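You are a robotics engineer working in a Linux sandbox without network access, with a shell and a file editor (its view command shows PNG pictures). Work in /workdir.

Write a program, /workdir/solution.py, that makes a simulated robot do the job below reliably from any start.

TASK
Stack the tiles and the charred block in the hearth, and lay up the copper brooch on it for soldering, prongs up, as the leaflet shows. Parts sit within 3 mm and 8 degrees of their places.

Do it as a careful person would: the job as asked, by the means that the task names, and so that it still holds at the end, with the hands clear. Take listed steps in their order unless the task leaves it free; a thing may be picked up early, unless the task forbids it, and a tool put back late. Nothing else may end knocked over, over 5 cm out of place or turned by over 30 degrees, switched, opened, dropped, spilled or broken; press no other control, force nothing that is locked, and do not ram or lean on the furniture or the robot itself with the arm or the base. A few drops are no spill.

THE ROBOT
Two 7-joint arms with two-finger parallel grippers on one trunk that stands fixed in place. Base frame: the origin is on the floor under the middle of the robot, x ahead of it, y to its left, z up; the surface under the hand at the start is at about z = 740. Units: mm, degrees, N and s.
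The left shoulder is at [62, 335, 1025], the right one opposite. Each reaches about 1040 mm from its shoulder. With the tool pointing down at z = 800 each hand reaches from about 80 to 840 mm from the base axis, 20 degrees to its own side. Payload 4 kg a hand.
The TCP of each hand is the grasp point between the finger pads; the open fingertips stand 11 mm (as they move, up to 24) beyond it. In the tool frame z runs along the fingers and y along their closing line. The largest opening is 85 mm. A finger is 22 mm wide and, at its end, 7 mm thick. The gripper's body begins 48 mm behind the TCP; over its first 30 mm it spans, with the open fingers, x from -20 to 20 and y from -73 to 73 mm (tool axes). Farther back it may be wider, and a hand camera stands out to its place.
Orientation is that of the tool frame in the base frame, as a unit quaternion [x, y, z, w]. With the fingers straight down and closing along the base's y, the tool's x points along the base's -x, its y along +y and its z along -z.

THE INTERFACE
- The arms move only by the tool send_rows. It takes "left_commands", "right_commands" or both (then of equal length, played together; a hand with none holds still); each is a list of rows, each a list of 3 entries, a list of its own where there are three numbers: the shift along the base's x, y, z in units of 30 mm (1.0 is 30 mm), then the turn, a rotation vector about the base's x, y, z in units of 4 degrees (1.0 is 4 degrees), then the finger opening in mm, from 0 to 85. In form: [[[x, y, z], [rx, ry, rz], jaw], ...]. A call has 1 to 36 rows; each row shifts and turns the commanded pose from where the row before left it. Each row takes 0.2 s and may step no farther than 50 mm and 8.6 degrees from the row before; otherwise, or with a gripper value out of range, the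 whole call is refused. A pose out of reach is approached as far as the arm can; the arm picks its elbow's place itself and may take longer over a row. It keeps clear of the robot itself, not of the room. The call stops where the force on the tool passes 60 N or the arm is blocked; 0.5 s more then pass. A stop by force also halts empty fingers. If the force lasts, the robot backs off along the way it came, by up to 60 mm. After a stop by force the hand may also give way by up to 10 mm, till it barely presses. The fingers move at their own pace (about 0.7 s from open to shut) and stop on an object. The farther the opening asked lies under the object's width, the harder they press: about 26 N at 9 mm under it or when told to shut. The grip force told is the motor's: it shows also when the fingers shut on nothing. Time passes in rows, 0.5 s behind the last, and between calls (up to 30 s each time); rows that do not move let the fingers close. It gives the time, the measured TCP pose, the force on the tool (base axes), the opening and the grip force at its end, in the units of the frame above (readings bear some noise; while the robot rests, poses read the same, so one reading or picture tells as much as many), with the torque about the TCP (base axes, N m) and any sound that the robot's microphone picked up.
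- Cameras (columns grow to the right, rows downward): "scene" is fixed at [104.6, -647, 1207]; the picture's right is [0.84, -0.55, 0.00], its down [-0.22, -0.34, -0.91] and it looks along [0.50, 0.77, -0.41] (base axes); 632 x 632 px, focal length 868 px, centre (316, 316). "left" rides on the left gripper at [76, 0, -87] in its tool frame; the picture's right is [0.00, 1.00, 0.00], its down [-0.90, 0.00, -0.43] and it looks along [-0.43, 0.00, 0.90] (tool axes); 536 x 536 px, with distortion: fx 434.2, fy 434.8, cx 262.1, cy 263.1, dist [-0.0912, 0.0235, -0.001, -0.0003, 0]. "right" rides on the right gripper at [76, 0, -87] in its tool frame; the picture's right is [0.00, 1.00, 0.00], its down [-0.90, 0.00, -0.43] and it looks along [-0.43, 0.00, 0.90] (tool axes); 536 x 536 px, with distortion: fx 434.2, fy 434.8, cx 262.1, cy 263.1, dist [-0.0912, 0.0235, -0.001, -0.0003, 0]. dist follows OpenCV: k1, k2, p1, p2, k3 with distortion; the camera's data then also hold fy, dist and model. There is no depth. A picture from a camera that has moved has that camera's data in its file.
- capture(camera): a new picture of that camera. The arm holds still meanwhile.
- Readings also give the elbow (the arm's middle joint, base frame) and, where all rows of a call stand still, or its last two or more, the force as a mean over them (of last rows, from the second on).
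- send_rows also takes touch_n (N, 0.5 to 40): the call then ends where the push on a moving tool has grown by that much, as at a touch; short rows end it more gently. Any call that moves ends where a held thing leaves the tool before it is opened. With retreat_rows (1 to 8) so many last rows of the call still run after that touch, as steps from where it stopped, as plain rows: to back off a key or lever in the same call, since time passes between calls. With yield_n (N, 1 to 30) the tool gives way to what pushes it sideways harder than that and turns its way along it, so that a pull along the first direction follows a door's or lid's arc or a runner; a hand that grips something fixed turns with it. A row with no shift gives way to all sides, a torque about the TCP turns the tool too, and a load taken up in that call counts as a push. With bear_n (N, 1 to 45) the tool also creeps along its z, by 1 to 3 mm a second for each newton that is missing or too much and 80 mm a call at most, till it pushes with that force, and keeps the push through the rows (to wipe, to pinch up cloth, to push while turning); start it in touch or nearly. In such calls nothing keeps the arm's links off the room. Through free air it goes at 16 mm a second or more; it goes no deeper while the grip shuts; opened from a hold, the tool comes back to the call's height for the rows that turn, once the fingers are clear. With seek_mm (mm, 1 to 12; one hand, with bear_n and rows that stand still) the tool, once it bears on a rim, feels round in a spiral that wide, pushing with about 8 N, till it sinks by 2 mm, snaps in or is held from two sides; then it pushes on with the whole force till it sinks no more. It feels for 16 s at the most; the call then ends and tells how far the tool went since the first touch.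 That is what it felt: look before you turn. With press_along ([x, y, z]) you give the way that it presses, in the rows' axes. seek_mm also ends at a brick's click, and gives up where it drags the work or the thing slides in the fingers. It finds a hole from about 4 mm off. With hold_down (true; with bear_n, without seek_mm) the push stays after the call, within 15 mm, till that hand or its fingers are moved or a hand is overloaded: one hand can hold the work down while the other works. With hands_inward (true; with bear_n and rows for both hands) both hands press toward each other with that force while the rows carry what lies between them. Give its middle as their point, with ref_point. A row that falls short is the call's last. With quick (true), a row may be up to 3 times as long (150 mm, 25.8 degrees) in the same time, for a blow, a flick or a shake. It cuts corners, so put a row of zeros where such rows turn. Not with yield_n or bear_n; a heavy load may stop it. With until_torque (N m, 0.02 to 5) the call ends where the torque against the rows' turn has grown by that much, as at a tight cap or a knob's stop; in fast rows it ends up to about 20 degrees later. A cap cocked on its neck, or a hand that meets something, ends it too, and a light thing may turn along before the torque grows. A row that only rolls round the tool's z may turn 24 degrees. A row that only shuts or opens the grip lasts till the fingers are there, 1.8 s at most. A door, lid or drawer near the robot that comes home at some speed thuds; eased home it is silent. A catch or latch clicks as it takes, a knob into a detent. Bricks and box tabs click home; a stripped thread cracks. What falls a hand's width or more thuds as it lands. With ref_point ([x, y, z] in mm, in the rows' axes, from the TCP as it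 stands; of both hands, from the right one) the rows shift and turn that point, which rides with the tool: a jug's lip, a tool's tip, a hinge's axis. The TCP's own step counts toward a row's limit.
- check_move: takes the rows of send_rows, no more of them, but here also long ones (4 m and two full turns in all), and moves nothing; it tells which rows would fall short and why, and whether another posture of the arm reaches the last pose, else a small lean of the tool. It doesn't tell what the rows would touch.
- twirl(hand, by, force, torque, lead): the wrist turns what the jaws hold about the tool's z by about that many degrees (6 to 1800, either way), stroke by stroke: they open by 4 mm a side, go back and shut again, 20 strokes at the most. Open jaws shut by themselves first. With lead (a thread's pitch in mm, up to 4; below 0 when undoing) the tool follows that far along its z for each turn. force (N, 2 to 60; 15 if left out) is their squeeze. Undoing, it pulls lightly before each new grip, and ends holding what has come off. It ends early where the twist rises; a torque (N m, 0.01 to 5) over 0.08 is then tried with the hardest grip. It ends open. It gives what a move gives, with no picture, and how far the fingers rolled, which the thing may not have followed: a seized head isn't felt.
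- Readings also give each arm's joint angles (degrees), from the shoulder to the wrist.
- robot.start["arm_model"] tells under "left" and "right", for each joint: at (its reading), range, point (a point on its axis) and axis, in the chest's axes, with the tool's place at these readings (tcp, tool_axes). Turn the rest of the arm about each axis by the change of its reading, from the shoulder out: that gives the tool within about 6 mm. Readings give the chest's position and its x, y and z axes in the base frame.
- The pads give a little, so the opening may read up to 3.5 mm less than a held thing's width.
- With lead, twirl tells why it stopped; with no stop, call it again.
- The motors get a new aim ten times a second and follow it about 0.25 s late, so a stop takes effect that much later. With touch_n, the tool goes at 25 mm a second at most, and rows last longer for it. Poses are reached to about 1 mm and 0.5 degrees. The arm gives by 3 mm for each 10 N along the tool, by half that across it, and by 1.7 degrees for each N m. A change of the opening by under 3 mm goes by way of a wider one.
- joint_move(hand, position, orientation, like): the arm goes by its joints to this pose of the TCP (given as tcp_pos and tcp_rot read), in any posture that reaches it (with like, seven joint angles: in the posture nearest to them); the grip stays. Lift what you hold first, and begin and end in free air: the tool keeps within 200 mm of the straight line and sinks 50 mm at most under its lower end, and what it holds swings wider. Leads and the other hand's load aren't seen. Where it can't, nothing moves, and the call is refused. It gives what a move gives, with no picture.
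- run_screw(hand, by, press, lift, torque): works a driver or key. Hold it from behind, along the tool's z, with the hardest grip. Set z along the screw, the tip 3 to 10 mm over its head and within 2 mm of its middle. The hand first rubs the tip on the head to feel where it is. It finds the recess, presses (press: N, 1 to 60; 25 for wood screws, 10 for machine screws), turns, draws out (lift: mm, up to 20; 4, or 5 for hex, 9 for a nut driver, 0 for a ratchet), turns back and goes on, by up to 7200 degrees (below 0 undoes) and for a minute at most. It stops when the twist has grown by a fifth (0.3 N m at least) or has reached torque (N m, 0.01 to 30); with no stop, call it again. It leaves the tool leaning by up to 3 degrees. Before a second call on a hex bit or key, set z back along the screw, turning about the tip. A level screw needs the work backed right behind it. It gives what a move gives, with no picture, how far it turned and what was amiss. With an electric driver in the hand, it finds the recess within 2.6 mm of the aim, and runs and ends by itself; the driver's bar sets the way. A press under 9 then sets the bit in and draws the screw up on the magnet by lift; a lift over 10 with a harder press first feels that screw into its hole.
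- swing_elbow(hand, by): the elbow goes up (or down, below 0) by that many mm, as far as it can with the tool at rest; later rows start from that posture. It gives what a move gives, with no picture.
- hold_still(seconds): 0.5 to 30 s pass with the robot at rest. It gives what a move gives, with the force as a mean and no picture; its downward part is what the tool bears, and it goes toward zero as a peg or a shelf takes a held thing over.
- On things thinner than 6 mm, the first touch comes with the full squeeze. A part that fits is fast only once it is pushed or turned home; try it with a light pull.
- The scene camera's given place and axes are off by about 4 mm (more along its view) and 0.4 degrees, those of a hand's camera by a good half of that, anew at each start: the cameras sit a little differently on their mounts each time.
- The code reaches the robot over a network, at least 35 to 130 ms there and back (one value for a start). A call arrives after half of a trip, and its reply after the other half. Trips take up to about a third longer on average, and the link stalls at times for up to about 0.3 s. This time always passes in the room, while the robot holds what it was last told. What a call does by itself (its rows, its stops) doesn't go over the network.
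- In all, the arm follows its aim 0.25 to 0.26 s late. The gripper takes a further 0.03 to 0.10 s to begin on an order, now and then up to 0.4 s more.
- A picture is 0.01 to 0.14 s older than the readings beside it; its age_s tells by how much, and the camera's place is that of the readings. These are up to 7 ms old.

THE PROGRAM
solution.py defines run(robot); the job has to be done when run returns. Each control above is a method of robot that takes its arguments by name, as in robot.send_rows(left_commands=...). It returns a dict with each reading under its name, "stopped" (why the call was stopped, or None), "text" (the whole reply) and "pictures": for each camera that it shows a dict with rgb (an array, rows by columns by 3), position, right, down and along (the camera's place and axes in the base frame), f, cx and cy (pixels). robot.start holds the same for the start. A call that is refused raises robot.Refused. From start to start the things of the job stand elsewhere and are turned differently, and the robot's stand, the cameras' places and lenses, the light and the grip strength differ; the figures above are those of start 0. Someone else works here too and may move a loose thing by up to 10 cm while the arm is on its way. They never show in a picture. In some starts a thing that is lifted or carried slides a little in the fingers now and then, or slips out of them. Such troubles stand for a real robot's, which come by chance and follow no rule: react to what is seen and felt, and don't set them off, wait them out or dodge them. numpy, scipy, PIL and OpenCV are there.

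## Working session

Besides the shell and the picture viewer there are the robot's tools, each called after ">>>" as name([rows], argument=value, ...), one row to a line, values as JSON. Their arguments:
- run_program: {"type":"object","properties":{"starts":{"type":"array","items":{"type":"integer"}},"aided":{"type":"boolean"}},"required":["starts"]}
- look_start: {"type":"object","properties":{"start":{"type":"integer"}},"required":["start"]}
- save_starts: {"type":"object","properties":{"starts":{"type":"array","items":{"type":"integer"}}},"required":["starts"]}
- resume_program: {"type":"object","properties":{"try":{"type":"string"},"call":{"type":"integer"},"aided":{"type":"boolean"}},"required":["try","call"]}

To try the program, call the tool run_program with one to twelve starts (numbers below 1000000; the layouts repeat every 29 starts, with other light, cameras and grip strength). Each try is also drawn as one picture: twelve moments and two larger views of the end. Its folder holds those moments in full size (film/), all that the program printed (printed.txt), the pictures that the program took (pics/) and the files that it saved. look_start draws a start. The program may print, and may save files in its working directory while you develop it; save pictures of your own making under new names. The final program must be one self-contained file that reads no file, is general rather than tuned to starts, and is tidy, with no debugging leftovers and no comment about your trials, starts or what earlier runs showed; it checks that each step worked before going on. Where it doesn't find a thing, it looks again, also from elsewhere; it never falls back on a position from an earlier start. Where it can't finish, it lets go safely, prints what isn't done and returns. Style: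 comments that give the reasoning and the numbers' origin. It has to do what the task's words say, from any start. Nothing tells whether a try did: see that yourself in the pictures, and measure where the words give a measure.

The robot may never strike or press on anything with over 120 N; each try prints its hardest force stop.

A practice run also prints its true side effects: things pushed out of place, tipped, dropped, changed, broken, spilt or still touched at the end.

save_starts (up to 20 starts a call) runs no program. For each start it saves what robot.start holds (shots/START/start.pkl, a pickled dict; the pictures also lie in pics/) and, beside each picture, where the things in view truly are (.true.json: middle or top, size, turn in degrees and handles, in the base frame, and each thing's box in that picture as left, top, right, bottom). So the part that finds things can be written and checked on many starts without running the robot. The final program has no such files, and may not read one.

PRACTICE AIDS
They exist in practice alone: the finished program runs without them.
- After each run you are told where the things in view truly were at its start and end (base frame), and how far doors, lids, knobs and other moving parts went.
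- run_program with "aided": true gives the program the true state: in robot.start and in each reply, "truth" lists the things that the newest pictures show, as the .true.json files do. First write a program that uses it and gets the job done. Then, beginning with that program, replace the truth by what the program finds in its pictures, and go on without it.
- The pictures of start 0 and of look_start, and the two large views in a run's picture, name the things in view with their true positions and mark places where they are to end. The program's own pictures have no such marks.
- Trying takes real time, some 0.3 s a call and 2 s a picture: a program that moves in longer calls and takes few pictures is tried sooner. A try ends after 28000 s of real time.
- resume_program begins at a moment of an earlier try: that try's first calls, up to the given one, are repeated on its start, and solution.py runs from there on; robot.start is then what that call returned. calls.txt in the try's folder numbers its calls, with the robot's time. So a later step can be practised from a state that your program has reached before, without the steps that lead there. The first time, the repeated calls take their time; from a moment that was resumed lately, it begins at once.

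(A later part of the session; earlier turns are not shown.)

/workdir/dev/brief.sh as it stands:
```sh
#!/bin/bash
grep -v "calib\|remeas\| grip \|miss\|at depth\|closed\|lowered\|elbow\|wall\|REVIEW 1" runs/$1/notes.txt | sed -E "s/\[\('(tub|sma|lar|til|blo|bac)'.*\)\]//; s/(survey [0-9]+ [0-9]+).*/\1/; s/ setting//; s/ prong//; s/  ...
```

>>> run_program(starts=[119,135,136,137,138,139,140,141,142,143,144])

```text
start 119: the program ran to its end; ended at 652 s after 404 calls; force stops 0; side effects: none; picture: runs/028_start119/film.png
truly, at the start (base frame, mm): clay hearth tile middle [459.0, 204.0, 747.0], turned -57.0 degrees; clay hearth tile middle [401.0, 373.0, 747.0], turned 143.0 degrees; pinned charred block middle [595.0, 363.0, 755.0], turned 76.0 degrees; brooch back plate middle [705.0, -15.0, 745.0], turned 45.0 degrees; round tube setting middle [587.0, -19.0, 747.0], turned -60.0 degrees; small prong setting middle [783.0, -118.0, 749.0], turned -138.0 degrees; round tube setting middle [690.0, -110.0, 747.0], turned 147.0 degrees; small prong setting middle [427.0, -105.0, 749.0], turned 86.0 degrees; round tube setting middle [402.0, -37.0, 747.0], turned -167.0 degrees; small prong setting middle [485.0, 20.0, 749.0], turned 2.0 degrees; round tube setting middle [549.0, -166.0, 747.0], turned 56.0 degrees; small prong setting middle [639.0, -99.0, 749.0], turned -87.0 degrees; large prong setting middle [370.0, 19.0, 753.0], turned 77.0 degrees; link plate middle [520.0, -295.0, 744.0], turned -96.0 degrees; link plate middle [605.0, -286.0, 744.0], turned -85.0 degrees; long pendant plate middle [562.0, -384.0, 745.0], turned -86.0 degrees
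truly, at the end (base frame, mm): clay hearth tile middle [610.0, 153.0, 751.0], turned -90.0 degrees; clay hearth tile middle [610.0, 87.0, 751.0], turned -90.0 degrees; pinned charred block middle [611.0, 121.0, 774.0], turned 90.0 degrees; brooch back plate middle [611.0, 120.0, 788.0], turned 92.0 degrees; round tube setting middle [624.0, 92.0, 792.0], turned -80.0 degrees; small prong setting middle [600.0, 91.0, 793.0], turned 160.0 degrees; round tube setting middle [598.0, 148.0, 792.0], turned -173.0 degrees; small prong setting middle [622.0, 149.0, 793.0], turned -111.0 degrees; round tube setting middle [583.0, 107.0, 792.0], turned -129.0 degrees; small prong setting middle [582.0, 131.0, 793.0], turned 69.0 degrees; round tube setting middle [639.0, 133.0, 792.0], turned 5.0 degrees; small prong setting middle [640.0, 109.0, 793.0], turned -19.0 degrees; large prong setting middle [611.0, 120.0, 798.0], turned 92.0 degrees; brooch leaflet middle [879.0, 135.0, 873.0], turned -88.0 degrees
calls 404 pictures 140 cpu 100

start 135: the program ran to its end; ended at 748 s after 480 calls; force stops 0; side effects: none; picture: runs/028_start135/film.png
truly, at the start (base frame, mm): clay hearth tile middle [840.0, 224.0, 747.0], turned -169.0 degrees; clay hearth tile middle [691.0, 354.0, 747.0], turned 140.0 degrees; pinned charred block middle [622.0, 170.0, 755.0], turned -86.0 degrees; brooch back plate middle [712.0, -217.0, 745.0], turned -153.0 degrees; round tube setting middle [497.0, 83.0, 747.0], turned -70.0 degrees; small prong setting middle [487.0, -9.0, 749.0], turned -2.0 degrees; round tube setting middle [698.0, -60.0, 747.0], turned -132.0 degrees; small prong setting middle [738.0, -379.0, 749.0], turned -4.0 degrees;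 round tube setting middle [692.0, -349.0, 747.0], turned -1.0 degrees; small prong setting middle [413.0, -238.0, 749.0], turned -178.0 degrees; round tube setting middle [507.0, -113.0, 747.0], turned 169.0 degrees; small prong setting middle [578.0, -276.0, 749.0], turned 104.0 degrees; large prong setting middle [573.0, -241.0, 753.0], turned -110.0 degrees; link plate middle [520.0, -445.0, 744.0], turned -96.0 degrees; link plate middle [605.0, -436.0, 744.0], turned -85.0 degrees; long pendant plate middle [562.0, -534.0, 745.0], turned -86.0 degrees
truly, at the end (base frame, mm): clay hearth tile middle [609.0, 3.0, 751.0], turned -90.0 degrees; clay hearth tile middle [611.0, -63.0, 751.0], turned 90.0 degrees; pinned charred block middle [610.0, -30.0, 774.0], turned -90.0 degrees; brooch back plate middle [611.0, -30.0, 788.0], turned -90.0 degrees; round tube setting middle [599.0, -1.0, 792.0], turned 163.0 degrees; small prong setting middle [599.0, -59.0, 793.0], turned 67.0 degrees; round tube setting middle [639.0, -18.0, 792.0], turned -155.0 degrees; small prong setting middle [623.0, -2.0, 793.0], turned -23.0 degrees; round tube setting middle [622.0, -59.0, 792.0], turned -39.0 degrees; small prong setting middle [639.0, -43.0, 793.0], turned -112.0 degrees; round tube setting middle [582.0, -42.0, 792.0], turned 132.0 degrees; small prong setting middle [582.0, -18.0, 793.0], turned 68.0 degrees; large prong setting middle [611.0, -30.0, 798.0], turned -90.0 degrees; brooch leaflet middle [894.0, -74.0, 873.0], turned -89.0 degrees; link plate middle [605.0, -436.0, 744.0], turned -85.0 degrees
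Looking again, since the small prong setting has moved in the fingers.
calls 480 pictures 168 cpu 106

start 136: the program ran to its end; ended at 866 s after 501 calls; force stops 0; side effects: none; picture: runs/028_start136/film.png
truly, at the start (base frame, mm): clay hearth tile middle [462.0, 88.0, 747.0], turned 95.0 degrees; clay hearth tile middle [561.0, 247.0, 747.0], turned 157.0 degrees; pinned charred block middle [476.0, 402.0, 755.0], turned 110.0 degrees; brooch back plate middle [690.0, -87.0, 745.0], turned -89.0 degrees; round tube setting middle [697.0, -158.0, 747.0], turned -45.0 degrees; small prong setting middle [755.0, 66.0, 749.0], turned 110.0 degrees; round tube setting middle [780.0, -202.0, 747.0], turned 120.0 degrees; small prong setting middle [642.0, -158.0, 749.0], turned -152.0 degrees; round tube setting middle [498.0, -273.0, 747.0], turned 34.0 degrees; small prong setting middle [463.0, -24.0, 749.0], turned -97.0 degrees; round tube setting middle [551.0, -198.0, 747.0], turned -43.0 degrees; small prong setting middle [731.0, 145.0, 749.0], turned -64.0 degrees; large prong setting middle [601.0, -112.0, 753.0], turned 112.0 degrees; link plate middle [520.0, -344.0, 744.0], turned -96.0 degrees; link plate middle [605.0, -335.0, 744.0], turned -85.0 degrees; long pendant plate middle [562.0, -434.0, 745.0], turned -86.0 degrees
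truly, at the end (base frame, mm): clay hearth tile middle [610.0, 103.0, 751.0], turned 90.0 degrees; clay hearth tile middle [609.0, 38.0, 751.0], turned -90.0 degrees; pinned charred block middle [610.0, 70.0, 774.0], turned 90.0 degrees; brooch back plate middle [610.0, 69.0, 788.0], turned -91.0 degrees; round tube setting middle [581.0, 58.0, 792.0], turned -39.0 degrees; small prong setting middle [639.0, 56.0, 793.0], turned 157.0 degrees; round tube setting middle [639.0, 81.0, 792.0], turned -98.0 degrees; small prong setting middle [597.0, 41.0, 793.0], turned -115.0 degrees; round tube setting middle [599.0, 98.0, 792.0], turned 85.0 degrees; small prong setting middle [623.0, 98.0, 793.0], turned 65.0 degrees; round tube setting middle [621.0, 40.0, 792.0], turned -37.0 degrees; small prong setting middle [581.0, 81.0, 793.0], turned -25.0 degrees; large prong setting middle [610.0, 69.0, 798.0], turned 179.0 degrees; brooch leaflet middle [887.0, 84.0, 873.0], turned -90.0 degrees; link plate middle [605.0, -335.0, 744.0], turned -85.0 degrees; link plate middle [520.0, -344.0, 744.0], turned -96.0 degrees
Looking again, since the block has moved in the fingers.
Looking again, since the right hand was stopped in row 9 (right hand): the held thing left the tool.
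Looking again, since the right hand was stopped in row 7 (right hand): the held thing left the tool.
calls 501 pictures 169 cpu 90

start 137: the program ran to its end; ended at 774 s after 493 calls; force stops 0; side effects: none; picture: runs/028_start137/film.png
truly, at the start (base frame, mm): clay hearth tile middle [374.0, 202.0, 747.0], turned 99.0 degrees; clay hearth tile middle [477.0, 386.0, 747.0], turned -65.0 degrees; pinned charred block middle [675.0, 404.0, 755.0], turned 138.0 degrees; brooch back plate middle [692.0, -88.0, 745.0], turned -107.0 degrees; round tube setting middle [726.0, 198.0, 747.0], turned -177.0 degrees; small prong setting middle [562.0, -49.0, 749.0], turned -174.0 degrees; round tube setting middle [787.0, -146.0, 747.0], turned -168.0 degrees; small prong setting middle [565.0, -184.0, 749.0], turned 111.0 degrees; round tube setting middle [565.0, -96.0, 747.0], turned -63.0 degrees; small prong setting middle [758.0, -208.0, 749.0], turned 140.0 degrees; round tube setting middle [367.0, 58.0, 747.0], turned -80.0 degrees; small prong setting middle [457.0, -79.0, 749.0], turned -3.0 degrees; large prong setting middle [601.0, -220.0, 753.0], turned 110.0 degrees; link plate middle [520.0, -295.0, 744.0], turned -96.0 degrees; long pendant plate middle [562.0, -384.0, 745.0], turned -86.0 degrees; link plate middle [605.0, -286.0, 744.0], turned -85.0 degrees
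truly, at the end (base frame, mm): clay hearth tile middle [610.0, 153.0, 751.0], turned 90.0 degrees; clay hearth tile middle [610.0, 88.0, 751.0], turned -90.0 degrees; pinned charred block middle [610.0, 120.0, 774.0], turned 90.0 degrees; brooch back plate middle [609.0, 120.0, 788.0], turned -90.0 degrees; round tube setting middle [598.0, 149.0, 792.0], turned -169.0 degrees; small prong setting middle [581.0, 132.0, 793.0], turned -113.0 degrees; round tube setting middle [638.0, 132.0, 792.0], turned -56.0 degrees; small prong setting middle [598.0, 92.0, 793.0], turned 158.0 degrees; round tube setting middle [622.0, 92.0, 792.0], turned -44.0 degrees; small prong setting middle [621.0, 149.0, 793.0], turned 156.0 degrees; round tube setting middle [581.0, 108.0, 792.0], turned 32.0 degrees; small prong setting middle [638.0, 108.0, 793.0], turned 66.0 degrees; large prong setting middle [609.0, 120.0, 798.0], turned -180.0 degrees; brooch leaflet middle [890.0, 124.0, 873.0], turned -87.0 degrees; long pendant plate middle [562.0, -384.0, 745.0], turned -86.0 degrees; link plate middle [520.0, -295.0, 744.0], turned -96.0 degrees
Looking again, since the tile has moved in the fingers.
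Looking again, since the large prong setting has moved in the fingers.
calls 493 pictures 176 cpu 77

start 138: the program ran to its end; ended at 762 s after 492 calls; force stops 0; side effects: none; picture: runs/028_start138/film.png
truly, at the start (base frame, mm): clay hearth tile middle [578.0, 301.0, 747.0], turned 35.0 degrees; clay hearth tile middle [433.0, 403.0, 747.0], turned -167.0 degrees; pinned charred block middle [673.0, 454.0, 755.0], turned -34.0 degrees; brooch back plate middle [684.0, -104.0, 745.0], turned 94.0 degrees; round tube setting middle [607.0, -53.0, 747.0], turned -82.0 degrees; small prong setting middle [494.0, 68.0, 749.0], turned -161.0 degrees; round tube setting middle [579.0, -21.0, 747.0], turned -81.0 degrees; small prong setting middle [432.0, -158.0, 749.0], turned 93.0 degrees; round tube setting middle [766.0, -114.0, 747.0], turned 86.0 degrees; small prong setting middle [731.0, 142.0, 749.0], turned 171.0 degrees; round tube setting middle [410.0, 102.0, 747.0], turned -22.0 degrees; small prong setting middle [854.0, -180.0, 749.0], turned 167.0 degrees; large prong setting middle [496.0, -60.0, 753.0], turned -65.0 degrees; link plate middle [520.0, -295.0, 744.0], turned -96.0 degrees; link plate middle [605.0, -286.0, 744.0], turned -85.0 degrees; long pendant plate middle [562.0, -384.0, 745.0], turned -86.0 degrees
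truly, at the end (base frame, mm): clay hearth tile middle [610.0, 153.0, 751.0], turned 90.0 degrees; clay hearth tile middle [610.0, 87.0, 751.0], turned -90.0 degrees; pinned charred block middle [611.0, 119.0, 774.0], turned -90.0 degrees; brooch back plate middle [610.0, 118.0, 788.0], turned 91.0 degrees; round tube setting middle [598.0, 147.0, 792.0], turned -74.0 degrees; small prong setting middle [639.0, 106.0, 793.0], turned -111.0 degrees; round tube setting middle [623.0, 90.0, 792.0], turned -89.0 degrees; small prong setting middle [599.0, 90.0, 793.0], turned -112.0 degrees; round tube setting middle [639.0, 131.0, 792.0], turned 49.0 degrees; small prong setting middle [582.0, 130.0, 793.0], turned 157.0 degrees; round tube setting middle [582.0, 106.0, 792.0], turned 61.0 degrees; small prong setting middle [622.0, 147.0, 793.0], turned 158.0 degrees; large prong setting middle [610.0, 118.0, 798.0], turned 1.0 degrees; brooch leaflet middle [876.0, 134.0, 873.0], turned -93.0 degrees; link plate middle [605.0, -286.0, 744.0], turned -85.0 degrees
Looking again, since the small prong setting did not go into its seat.
calls 492 pictures 174 cpu 87

start 139: the program ran to its end; ended at 774 s after 479 calls; force stops 0; side effects: none; picture: runs/028_start139/film.png
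truly, at the start (base frame, mm): clay hearth tile middle [465.0, 18.0, 747.0], turned -92.0 degrees; clay hearth tile middle [443.0, 244.0, 747.0], turned 40.0 degrees; pinned charred block middle [593.0, 395.0, 755.0], turned -120.0 degrees; brooch back plate middle [681.0, -85.0, 745.0], turned 90.0 degrees; round tube setting middle [542.0, -119.0, 747.0], turned -15.0 degrees; small prong setting middle [728.0, 66.0, 749.0], turned 51.0 degrees; round tube setting middle [610.0, -168.0, 747.0], turned 121.0 degrees; small prong setting middle [749.0, 6.0, 749.0], turned 68.0 degrees; round tube setting middle [675.0, -189.0, 747.0], turned -8.0 degrees; small prong setting middle [520.0, -42.0, 749.0], turned 172.0 degrees; round tube setting middle [448.0, 107.0, 747.0], turned -142.0 degrees; small prong setting middle [494.0, -229.0, 749.0], turned -175.0 degrees; large prong setting middle [605.0, -84.0, 753.0], turned 127.0 degrees; link plate middle [520.0, -345.0, 744.0], turned -96.0 degrees; link plate middle [605.0, -336.0, 744.0], turned -85.0 degrees; long pendant plate middle [562.0, -434.0, 745.0], turned -86.0 degrees
truly, at the end (base frame, mm): clay hearth tile middle [611.0, 37.0, 751.0], turned -90.0 degrees; clay hearth tile middle [610.0, 103.0, 751.0], turned 90.0 degrees; pinned charred block middle [610.0, 71.0, 774.0], turned -90.0 degrees; brooch back plate middle [610.0, 72.0, 788.0], turned 91.0 degrees; round tube setting middle [622.0, 43.0, 792.0], turned -6.0 degrees; small prong setting middle [581.0, 83.0, 793.0], turned 68.0 degrees; round tube setting middle [582.0, 59.0, 792.0], turned -111.0 degrees; small prong setting middle [621.0, 100.0, 793.0], turned -23.0 degrees; round tube setting middle [638.0, 84.0, 792.0],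 turned -45.0 degrees; small prong setting middle [598.0, 43.0, 793.0], turned 159.0 degrees; round tube setting middle [597.0, 100.0, 792.0], turned -119.0 degrees; small prong setting middle [639.0, 60.0, 793.0], turned 158.0 degrees; large prong setting middle [610.0, 72.0, 798.0], turned 91.0 degrees; brooch leaflet middle [877.0, 49.0, 873.0], turned -88.0 degrees; link plate middle [605.0, -336.0, 744.0], turned -85.0 degrees; link plate middle [520.0, -345.0, 744.0], turned -96.0 degrees
Looking again, since the small prong setting has moved in the fingers.
calls 479 pictures 175 cpu 117

start 140: the program ran to its end; ended at 805 s after 482 calls; force stops 0; side effects: none; picture: runs/028_start140/film.png
truly, at the start (base frame, mm): clay hearth tile middle [614.0, 224.0, 747.0], turned 122.0 degrees; clay hearth tile middle [469.0, 303.0, 747.0], turned 133.0 degrees; pinned charred block middle [680.0, 371.0, 755.0], turned 14.0 degrees; brooch back plate middle [558.0, -185.0, 745.0], turned 128.0 degrees; round tube setting middle [688.0, -119.0, 747.0], turned -165.0 degrees; small prong setting middle [475.0, 89.0, 749.0], turned -104.0 degrees; round tube setting middle [464.0, -243.0, 747.0], turned -124.0 degrees; small prong setting middle [680.0, -198.0, 749.0], turned -134.0 degrees; round tube setting middle [635.0, -143.0, 747.0], turned -79.0 degrees; small prong setting middle [708.0, 103.0, 749.0], turned -56.0 degrees; round tube setting middle [515.0, 31.0, 747.0], turned 176.0 degrees; small prong setting middle [731.0, -49.0, 749.0], turned 83.0 degrees; large prong setting middle [730.0, -104.0, 753.0], turned 169.0 degrees; link plate middle [520.0, -394.0, 744.0], turned -96.0 degrees; link plate middle [605.0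, -385.0, 744.0], turned -85.0 degrees; long pendant plate middle [562.0, -484.0, 745.0], turned -86.0 degrees
truly, at the end (base frame, mm): clay hearth tile middle [610.0, 53.0, 751.0], turned 90.0 degrees; clay hearth tile middle [611.0, -12.0, 751.0], turned -90.0 degrees; pinned charred block middle [610.0, 21.0, 774.0], turned -90.0 degrees; brooch back plate middle [611.0, 22.0, 788.0], turned 90.0 degrees; round tube setting middle [582.0, 10.0, 792.0], turned 143.0 degrees; small prong setting middle [600.0, -7.0, 793.0], turned -112.0 degrees; round tube setting middle [640.0, 34.0, 792.0], turned 4.0 degrees; small prong setting middle [583.0, 34.0, 793.0], turned 158.0 degrees; round tube setting middle [623.0, -7.0, 792.0], turned -71.0 degrees; small prong setting middle [640.0, 10.0, 793.0], turned -23.0 degrees; round tube setting middle [599.0, 50.0, 792.0], turned 170.0 degrees; small prong setting middle [623.0, 51.0, 793.0], turned 67.0 degrees; large prong setting middle [611.0, 22.0, 798.0], turned -180.0 degrees; brooch leaflet middle [880.0, -47.0, 873.0], turned -87.0 degrees; link plate middle [605.0, -385.0, 744.0], turned -85.0 degrees
Looking again, since the tube setting does not sit in its place.
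Looking again, since no small prong setting was found within reach.
calls 482 pictures 169 cpu 119

start 141: the program ran to its end; ended at 696 s after 479 calls; force stops 0; side effects: none; picture: runs/028_start141/film.png
truly, at the start (base frame, mm): clay hearth tile middle [409.0, 54.0, 747.0], turned -1.0 degrees; clay hearth tile middle [453.0, 296.0, 747.0], turned 179.0 degrees; pinned charred block middle [610.0, 305.0, 755.0], turned 24.0 degrees; brooch back plate middle [677.0, -107.0, 745.0], turned 105.0 degrees; round tube setting middle [507.0, 37.0, 747.0], turned 119.0 degrees; small prong setting middle [581.0, -198.0, 749.0], turned 75.0 degrees; round tube setting middle [456.0, -111.0, 747.0], turned -21.0 degrees; small prong setting middle [527.0, 196.0, 749.0], turned 79.0 degrees; round tube setting middle [711.0, 48.0, 747.0], turned -31.0 degrees; small prong setting middle [588.0, -141.0, 749.0], turned 22.0 degrees; round tube setting middle [532.0, -77.0, 747.0], turned -144.0 degrees; small prong setting middle [391.0, -124.0, 749.0], turned -41.0 degrees; large prong setting middle [467.0, 46.0, 753.0], turned -113.0 degrees; link plate middle [520.0, -345.0, 744.0], turned -96.0 degrees; link plate middle [605.0, -336.0, 744.0], turned -85.0 degrees; long pendant plate middle [562.0, -434.0, 745.0], turned -86.0 degrees
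truly, at the end (base frame, mm): clay hearth tile middle [610.0, 104.0, 751.0], turned 90.0 degrees; clay hearth tile middle [610.0, 37.0, 751.0], turned -90.0 degrees; pinned charred block middle [609.0, 70.0, 774.0], turned 90.0 degrees; brooch back plate middle [609.0, 69.0, 788.0], turned 92.0 degrees; round tube setting middle [596.0, 97.0, 792.0], turned 126.0 degrees; small prong setting middle [598.0, 40.0, 793.0], turned 69.0 degrees; round tube setting middle [637.0, 82.0, 792.0], turned 63.0 degrees; small prong setting middle [580.0, 80.0, 793.0], turned 68.0 degrees; round tube setting middle [621.0, 40.0, 792.0], turned -52.0 degrees; small prong setting middle [637.0, 58.0, 793.0], turned 69.0 degrees; round tube setting middle [580.0, 56.0, 792.0], turned -59.0 degrees; small prong setting middle [620.0, 98.0, 793.0], turned -22.0 degrees; large prong setting middle [609.0, 69.0, 798.0], turned -88.0 degrees; brooch leaflet middle [889.0, 71.0, 873.0], turned -88.0 degrees; link plate middle [520.0, -345.0, 744.0], turned -96.0 degrees
Looking again, since the tile did not go into its seat.
calls 479 pictures 174 cpu 83

start 142: the program ran to its end; ended at 628 s after 385 calls; force stops 0; side effects: none; picture: runs/028_start142/film.png
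truly, at the start (base frame, mm): clay hearth tile middle [718.0, 87.0, 747.0], turned -5.0 degrees; clay hearth tile middle [439.0, 380.0, 747.0], turned 87.0 degrees; pinned charred block middle [579.0, 367.0, 755.0], turned -63.0 degrees; brooch back plate middle [802.0, -243.0, 745.0], turned -153.0 degrees; round tube setting middle [595.0, 202.0, 747.0], turned 176.0 degrees; small prong setting middle [403.0, 121.0, 749.0], turned 158.0 degrees; round tube setting middle [560.0, 232.0, 747.0], turned 130.0 degrees; small prong setting middle [418.0, -80.0, 749.0], turned 132.0 degrees; round tube setting middle [466.0, 80.0, 747.0], turned -165.0 degrees; small prong setting middle [493.0, 176.0, 749.0], turned -73.0 degrees; round tube setting middle [534.0, -46.0, 747.0], turned 101.0 degrees; small prong setting middle [750.0, -85.0, 749.0], turned -160.0 degrees; large prong setting middle [576.0, -212.0, 753.0], turned -100.0 degrees; link plate middle [520.0, -345.0, 744.0], turned -96.0 degrees; link plate middle [605.0, -336.0, 744.0], turned -85.0 degrees; long pendant plate middle [562.0, -434.0, 745.0], turned -86.0 degrees
truly, at the end (base frame, mm): clay hearth tile middle [611.0, 102.0, 751.0], turned -90.0 degrees; clay hearth tile middle [610.0, 36.0, 751.0], turned 90.0 degrees; pinned charred block middle [610.0, 69.0, 774.0], turned -90.0 degrees; brooch back plate middle [609.0, 68.0, 788.0], turned -91.0 degrees; round tube setting middle [598.0, 97.0, 792.0], turned -178.0 degrees; small prong setting middle [581.0, 80.0, 793.0], turned 156.0 degrees; round tube setting middle [620.0, 40.0, 792.0], turned 106.0 degrees; small prong setting middle [621.0, 97.0, 793.0], turned 156.0 degrees; round tube setting middle [638.0, 80.0, 792.0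], turned -82.0 degrees; small prong setting middle [637.0, 56.0, 793.0], turned -24.0 degrees; round tube setting middle [580.0, 57.0, 792.0], turned -163.0 degrees; small prong setting middle [596.0, 40.0, 793.0], turned -24.0 degrees; large prong setting middle [609.0, 69.0, 798.0], turned -1.0 degrees; brooch leaflet middle [890.0, 77.0, 873.0], turned -90.0 degrees; link plate middle [605.0, -336.0, 744.0], turned -85.0 degrees
calls 385 pictures 130 cpu 74

start 143: the program ran to its end; ended at 698 s after 420 calls; force stops 0; side effects: none; picture: runs/028_start143/film.png
truly, at the start (base frame, mm): clay hearth tile middle [500.0, 123.0, 747.0], turned -170.0 degrees; clay hearth tile middle [545.0, 291.0, 747.0], turned 28.0 degrees; pinned charred block middle [696.0, 240.0, 755.0], turned -113.0 degrees; brooch back plate middle [704.0, -216.0, 745.0], turned -68.0 degrees; round tube setting middle [448.0, 45.0, 747.0], turned 150.0 degrees; small prong setting middle [612.0, -117.0, 749.0], turned -177.0 degrees; round tube setting middle [600.0, 155.0, 747.0], turned 102.0 degrees; small prong setting middle [789.0, 13.0, 749.0], turned 51.0 degrees; round tube setting middle [558.0, -158.0, 747.0], turned -23.0 degrees; small prong setting middle [537.0, 27.0, 749.0], turned -92.0 degrees; round tube setting middle [688.0, -130.0, 747.0], turned -126.0 degrees; small prong setting middle [503.0, -78.0, 749.0], turned 98.0 degrees; large prong setting middle [761.0, -317.0, 753.0], turned -16.0 degrees; link plate middle [570.0, -395.0, 744.0], turned -96.0 degrees; link plate middle [655.0, -386.0, 744.0], turned -85.0 degrees; long pendant plate middle [612.0, -484.0, 745.0], turned -86.0 degrees
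truly, at the end (base frame, mm): clay hearth tile middle [660.0, 54.0, 751.0], turned -90.0 degrees; clay hearth tile middle [660.0, -12.0, 751.0], turned 90.0 degrees; pinned charred block middle [661.0, 19.0, 774.0], turned -90.0 degrees; brooch back plate middle [661.0, 18.0, 788.0], turned -90.0 degrees; round tube setting middle [689.0, 30.0, 792.0], turned -97.0 degrees; small prong setting middle [673.0, 47.0, 793.0], turned -22.0 degrees; round tube setting middle [648.0, 47.0, 792.0], turned 20.0 degrees; small prong setting middle [689.0, 6.0, 793.0], turned -23.0 degrees; round tube setting middle [632.0, 7.0, 792.0], turned 14.0 degrees; small prong setting middle [632.0, 30.0, 793.0], turned -113.0 degrees; round tube setting middle [673.0, -11.0, 792.0], turned -150.0 degrees; small prong setting middle [649.0, -11.0, 793.0], turned 157.0 degrees; large prong setting middle [660.0, 18.0, 798.0], turned 90.0 degrees; brooch leaflet middle [937.0, 20.0, 873.0], turned -90.0 degrees; link plate middle [655.0, -386.0, 744.0], turned -85.0 degrees; link plate middle [570.0, -395.0, 744.0], turned -96.0 degrees
Looking again, since the block is no longer where it was.
calls 420 pictures 145 cpu 98

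start 144: the program ran to its end; ended at 910 s after 519 calls; force stops 0; side effects: none; picture: runs/028_start144/film.png
truly, at the start (base frame, mm): clay hearth tile middle [749.0, 188.0, 747.0], turned -60.0 degrees; clay hearth tile middle [480.0, 256.0, 747.0], turned 111.0 degrees; pinned charred block middle [712.0, 316.0, 755.0], turned 174.0 degrees; brooch back plate middle [655.0, -125.0, 745.0], turned -14.0 degrees; round tube setting middle [579.0, 105.0, 747.0], turned 125.0 degrees; small prong setting middle [805.0, -23.0, 749.0], turned -137.0 degrees; round tube setting middle [768.0, -316.0, 747.0], turned -139.0 degrees; small prong setting middle [605.0, 177.0, 749.0], turned 141.0 degrees; round tube setting middle [779.0, -99.0, 747.0], turned -36.0 degrees; small prong setting middle [493.0, -84.0, 749.0], turned -51.0 degrees; round tube setting middle [522.0, 1.0, 747.0], turned -20.0 degrees; small prong setting middle [561.0, -102.0, 749.0], turned 11.0 degrees; large prong setting middle [804.0, -178.0, 753.0], turned 172.0 degrees; link plate middle [570.0, -395.0, 744.0], turned -96.0 degrees
truly, at the end (base frame, mm): clay hearth tile middle [660.0, 53.0, 751.0], turned -90.0 degrees; clay hearth tile middle [660.0, -14.0, 751.0], turned 90.0 degrees; pinned charred block middle [660.0, 20.0, 774.0], turned 90.0 degrees; brooch back plate middle [660.0, 20.0, 788.0], turned 88.0 degrees; round tube setting middle [631.0, 9.0, 792.0], turned 100.0 degrees; small prong setting middle [689.0, 7.0, 793.0], turned -115.0 degrees; round tube setting middle [690.0, 31.0, 792.0], turned -135.0 degrees; small prong setting middle [673.0, 48.0, 793.0], turned 66.0 degrees; round tube setting middle [671.0, -9.0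, 792.0], turned 14.0 degrees; small prong setting middle [647.0, -9.0, 793.0], turned -23.0 degrees; round tube setting middle [650.0, 49.0, 792.0], turned -134.0 degrees; small prong setting middle [632.0, 33.0, 793.0], turned -24.0 degrees; large prong setting middle [661.0, 20.0, 798.0], turned 178.0 degrees; brooch leaflet middle [942.0, 8.0, 873.0], turned -87.0 degrees; link plate middle [655.0, -386.0, 744.0], turned -85.0 degrees
Looking again, since the left hand was stopped in row 8 (left hand): the held thing left the tool.
Looking again, since the back plate has moved in the fingers.
Looking again, since the tube setting slipped from the fingers.
calls 519 pictures 181 cpu 256
```

```bash
cd /workdir; for r in runs/028_*; do echo "${r#runs/}: $(awk '/SEAT/{if(n)printf "%s%d ",k,c; k=substr($3,1,2); c=0; n++} /lowered/{c++} END{printf "%s%d",k,c}' $r/notes.txt)"; done
show(){ awk -v pat="$2" '/SEAT/{buf=""} {buf=buf $0 "\n"} $0~pat{printf "%s",buf; exit}' runs/$1/notes.txt | sed -E 's/  +/ /g'; }
echo ---- 138; show 028_start138 "did not go" | awk '/SEAT|TROUBLE/{print} /grip/{g=$0} /remeasure/{r=$0} /lowered/{print substr(g,1,48) " | " substr(r,14,42) " | " substr($0,12,42)}'
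echo ---- 141; show 028_start141 "did not go" | awk '/SEAT|TROUBLE/{print} /grip/{g=$0} /remeasure/{r=$0} /lowered/{print substr(g,1,48) " | " substr(r,14,42) " | " substr($0,12,42)}'; grep calibrated runs/028_start141/notes.txt | tail -1
```

```text
028_start119: ti5 ti1 bl1 ba1 tu1 tu1 tu2 tu1 sm2 sm1 sm2 sm1 la1
028_start135: ti1 ti1 bl1 ba1 tu1 tu1 tu2 tu3 sm1 sm1 sm1 sm2 sm3 la3
028_start136: ti1 ti1 bl1 bl0 bl0 bl1 ba1 tu1 tu1 tu1 tu1 sm1 sm4 sm2 sm1 la1
028_start137: ti1 ti1 ti1 bl1 ba1 tu1 tu1 tu2 tu2 sm1 sm1 sm2 sm7 la1 la1
028_start138: ti1 ti1 bl1 ba1 tu1 tu1 tu2 tu1 sm3 sm1 sm1 sm11 sm1 la1
028_start139: ti1 ti1 bl3 ba1 tu1 tu1 tu1 tu1 sm1 sm3 sm3 sm1 sm1 la10
028_start140: ti1 ti1 bl1 ba1 tu2 tu1 tu2 tu1 tu1 sm1 sm1 sm3 sm1 la3
028_start141: ti11 ti1 ti1 bl1 ba1 tu1 tu1 tu1 tu1 sm1 sm1 sm2 sm2 la3
028_start142: ti1 ti5 bl1 ba2 tu1 tu1 tu1 tu1 sm1 sm1 sm1 sm1 la2
028_start143: ti1 ti1 bl5 ba2 tu2 tu1 tu1 tu1 sm1 sm1 sm1 sm1 la1
028_start144: ti1 ti1 bl1 ba1 ba1 ba1 tu1 tu2 tu2 tu1 sm2 sm1 sm1 sm1 la2
---- 138
334 SEAT small prong setting right
338 grip small [622.72 146.86 791.61 -21.63] s=0 |  back [611.03 118.37 783.55 -88.85] s=0.79 |  [ 0.25 0.88 3.7 0.37 0.17 -0.2 ] [0.4, -0
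343 grip small [622.05 147.35 793.26 -21.34] s=0 |  back [611.07 118.44 783.7 -88.85] s=0.79  |  [ 0.6 0.91 2.93 -0.14 0.11 -0.03] [0.3, 0
348 grip small [621.63 147.45 793.34 -21.57] s=0 |  back [610.7 118.75 783.49 -88.74] s=0.82  |  [ 0.3 -0.1 2.69 0.01 -0.27 -0.19] [0.4, -
357 grip small [622.18 146.77 793.87 -21.7 ] s=0 |  back [610.44 118.74 783.55 -88.73] s=0.82 |  [ 0.32 -0.14 1.42 -0.23 0.07 0.3 ] [0.2, 
368 grip small [621.12 148.28 791.38 -21.35] s=0 |  back [610.76 118.68 783.55 -88.77] s=0.79 |  [0.53 0.02 2.42 0.19 0.09 0.37] [0.0, -0.
377 grip small [621.75 146.76 794.06 -21.64] s=0 |  back [610.75 118.64 783.58 -88.75] s=0.81 |  [0.13 0.68 2.18 0.03 0.06 0.23] [-0.3, 0.
382 grip small [622.23 147.83 793.23 -21. ] s=0. |  back [610.82 118.66 783.62 -88.7 ] s=0.80 |  [ 0.02 0.63 2.73 -0.25 0.34 -0.4 ] [0.5, 
387 grip small [621.21 147.78 793.52 -20.95] s=0 |  back [610.76 118.65 783.8 -88.73] s=0.77  |  [ 0.67 0.5 2.66 -0.2 0.18 -0.22] [1.1, -0
394 grip small [622.12 147.12 792.28 -21.3 ] s=0 |  back [610.83 118.73 783.65 -88.75] s=0.77 |  [-0.33 0.35 2.63 -0.07 0.02 -0.03] [-0.2,
405 grip small [622.19 147.5 791.25 -20.84] s=0. |  back [610.91 118.86 783.57 -88.78] s=0.76 |  [ 0.48 0.8 2.18 0.14 0.06 -0.31] [-0.1, 0
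407 TROUBLE the small prong setting did not go into its seat
---- 141
 66 SEAT tile left
 72 grip tile [610.94 37.35 751.66 179.83] s=1.0 |  heart [610.47 71. 740.21 89.92] s=1.09 [  |  [ 0.85 0.2 3.93 -0.33 0.07 0.4 ] [0.4, 0.
 75 grip tile [ 609.61 37.51 752.33 -179.53] s=1 |  heart [610.38 70.71 740.18 89.98] s=1.12  |  [-1.22 1.13 5.49 0.14 0.3 -0.28] [-0.5, 0
 80 grip tile [610.8 37.72 749.97 179.83] s=0.97 |  heart [610.45 70.72 740.36 89.97] s=1.08  |  [-0.29 -1.34 1.43 0.31 -0.11 0.03] [-1.6,
 85 grip tile [609.81 38.04 752.9 179.89] s=1.01 |  heart [610.33 70.74 740.42 89.98] s=1.12  |  [ 0.62 -0.77 4.36 0.21 -0.15 -0.05] [0.8,
 90 grip tile [610.02 36.21 752.46 179.87] s=1.0 |  heart [610.5 70.69 740.07 89.86] s=1.10 [ |  [-0.58 -0.22 5.21 -0.25 0.41 0.46] [-0.2,
 97 grip tile [610.83 38.24 751.84 179.92] s=0.9 |  heart [610.34 71.1 739.75 89.82] s=1.12 [ |  [ 0.2 -0.43 5.43 0.06 0.16 0.06] [-0.4, 0
102 grip tile [ 610.18 38.11 751.27 -179.98] s=0 |  heart [610.32 71.09 739.8 89.91] s=1.14 [ |  [-0.13 0.75 5.9 -0.05 0.15 0.07] [0.6, 0.
105 grip tile [610.85 36.22 752.15 179.88] s=1.0 |  heart [610.58 70.77 739.96 89.91] s=1.05  |  [ 0.51 -0.06 4.82 0. -0.01 -0.02] [-0.8, 
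110 grip tile [609.82 39.82 749.75 179.95] s=1.0 |  heart [610.57 70.69 740.14 89.95] s=1.10  |  [-1.02 -0.09 4.86 -0.2 0.07 -0. ] [-0.2, 
115 grip tile [609.98 37.21 750.64 179.92] s=1.0 |  heart [610.37 70.77 740.06 89.9 ] s=1.13  |  [ 0.19 0.36 5.44 -0.17 0.45 0.01] [0.0, 0
117 TROUBLE the tile did not go into its seat
 54 calibrated [ -0.98   0.33  -8.57   0.15   0.1   -0.01  -2.83  -0.63   1.62  -0.03   0.1    0.09 610.42  70.45 740.42  89.91] rms 0.62
```

```bash
cd /workdir && show(){ awk -v pat="$2" '/SEAT/{buf=""} {buf=buf $0 "\n"} $0~pat{printf "%s",buf; exit}' runs/$1/notes.txt | sed -E 's/  +/ /g' | cut -c1-125; }
echo ---- 140; show 028_start140 "does not sit" | grep -v elbow | tail -22; dev/brief.sh 028_start140 120 | awk '/does not sit/{f=1} f' | head -14; echo ---- 144; show 028_start144 "slipped from" | tail -6;  dev/brief.sh 028_start144 120 | awk '/slipped from/{f=1} f' | head -14
```

```text
---- 140
206 SEAT tube setting right
208 grip tube [638.81 31.91 813.72 -68.12] s=0.59 [-0.13 0.36 -0.13 -0.19 1.84 -0. ] 12.9
208 remeasure back [610.04 21.65 783.92 88.52] s=0.87 [ 0.81 0.07 0.4 0.03 0.09 -0.91]
208 miss [ 0.89 -0.53 27.87 -0.07 1.74 0.87]
210 grip tube [640.21 33.83 791.88 -68.61] s=0.63 [ 0.15 0.09 0.17 0.21 -1.19 0. ] 12.9
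210 remeasure back [610.1 21.53 783.69 88.58] s=0.85 [-0.11 -0.07 -0.23 -0.01 -0. 0.06]
210 miss [-0.61 1.49 6.26 0.3 -0.47 0.31]
212 grip tube [638.34 32.03 793.41 -68.62] s=0.66 [ 0.13 -0.03 0.16 0.09 -0.64 0. ] 12.9
212 remeasure back [609.31 20.83 783.06 88.56] s=0.85 [-0.72 0.78 -0.63 0.06 0.01 -0.02]
212 miss [ 0.03 0.08 8.44 -0.07 -1.32 0.32]
213 lowered [ 0.36 0.74 -1.68 -0.13 0. -0.31] [0.9, 0.2, 0.7]
217 remeasure tube [599.35 50.05 784.95 21.06] s=0.87 [ 1.2 -0.17 0.05 0.07 0.11 -0. ]
217 remeasure tube [581.76 9.89 785.13 -68.94] s=0.75 [ 0.33 1.35 -0.03 -0.01 0.03 0. ]
217 remeasure tube [640.22 33.15 784.98 -68.94] s=0.75 [-0.38 2.27 0.03 -0.02 0.02 0. ]
220 remeasure tube [640.33 33.07 784.82 -68.94] s=0.92 [-0.27 2.34 -0.14 -0.04 -0.01 0. ]
223 remeasure tube [640.15 33.75 785.08 -68.94] s=0.87 [-0.96 2.42 0.13 -0.07 0.01 -0. ]
223 REVIEW 3
223 TROUBLE the tube setting does not sit in its place
223 TROUBLE the tube does not sit in its place
230 stray tube [638. 32. 789.28 90. ] s=0.32 [4. 4.]
247 survey 7 7
255 identify tube [640.44 33.86 785.48 -68.93] s=0.89 3 TILT 2 PROPPED
255 PICK tube left [640.44 33.86] 270 lean 2 0
260 SET DOWN [508. 28. 740.45]
267 identify tube [ 508.6 27.95 740.44 -158.84] s=0.96 1 
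267 PICK tube left [508.6 27.95] 330 lean 0 0
273 SEAT tube left
290 identify small [708.49 104.9 740.42 33.32] s=0.74 1 
293 identify small [709.39 105.19 740.45 36.01] s=0.62 2 
295 identify small [708.4 102.71 740.19 31.23] s=0.55 3 
297 identify small [730.75 -48.9 740.43 -6.76] s=0.88 1 
297 identify large [ 729.21 -103.15 740.39 79.01] s=1.12 1 
---- 144
336 closed 13.0 29.2 [-0.1, 0.4, 0.5]
337 remeasure tube [ 767.22 -316.68 740.88 -60.33] s=0.78 [ 0.1 0. -0.05 0.04 0.02 0. ]
337 SET DOWN [ 676. -112. 740.92]
339 grip tube [ 676.37 -111.76 778.28 -60.27] s=-0.27 [-0.33 0.1 -0.69 -0.07 -8.74 -0. ] 4.7
342 lowered [ 0.2 0.16 6.25 -0.07 -0.12 0.04] [-0.2, -0.2, 0.8]
342 TROUBLE the tube setting slipped from the fingers
342 TROUBLE the tube slipped from the fingers
347 stray tube [641.5 43.5 790.79 45. ] s=0.08 [9.9 5.66]
366 survey 6 6
369 identify tube [ 675.73 -111.89 740.93 0. ] s=0.99 1 
369 PICK tube left [ 675.73 -111.89] 105 lean 10 0
376 SEAT tube left
396 identify small [804.91 -23.54 740.91 41.98] s=0.86 1 
396 PICK small right [804.91 -23.54] 180 lean 20 0
404 SEAT small right
424 identify small [ 560.07 -102.22 740.91 10.55] s=1.08 1 
424 identify small [492.19 -83.8 740.88 38.47] s=1.11 1 
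424 PICK small right [ 560.07 -102.22] 270 lean 0 0
430 SEAT small right
445 PICK small right [492.19 -83.8 ] 270 lean 0 0
```

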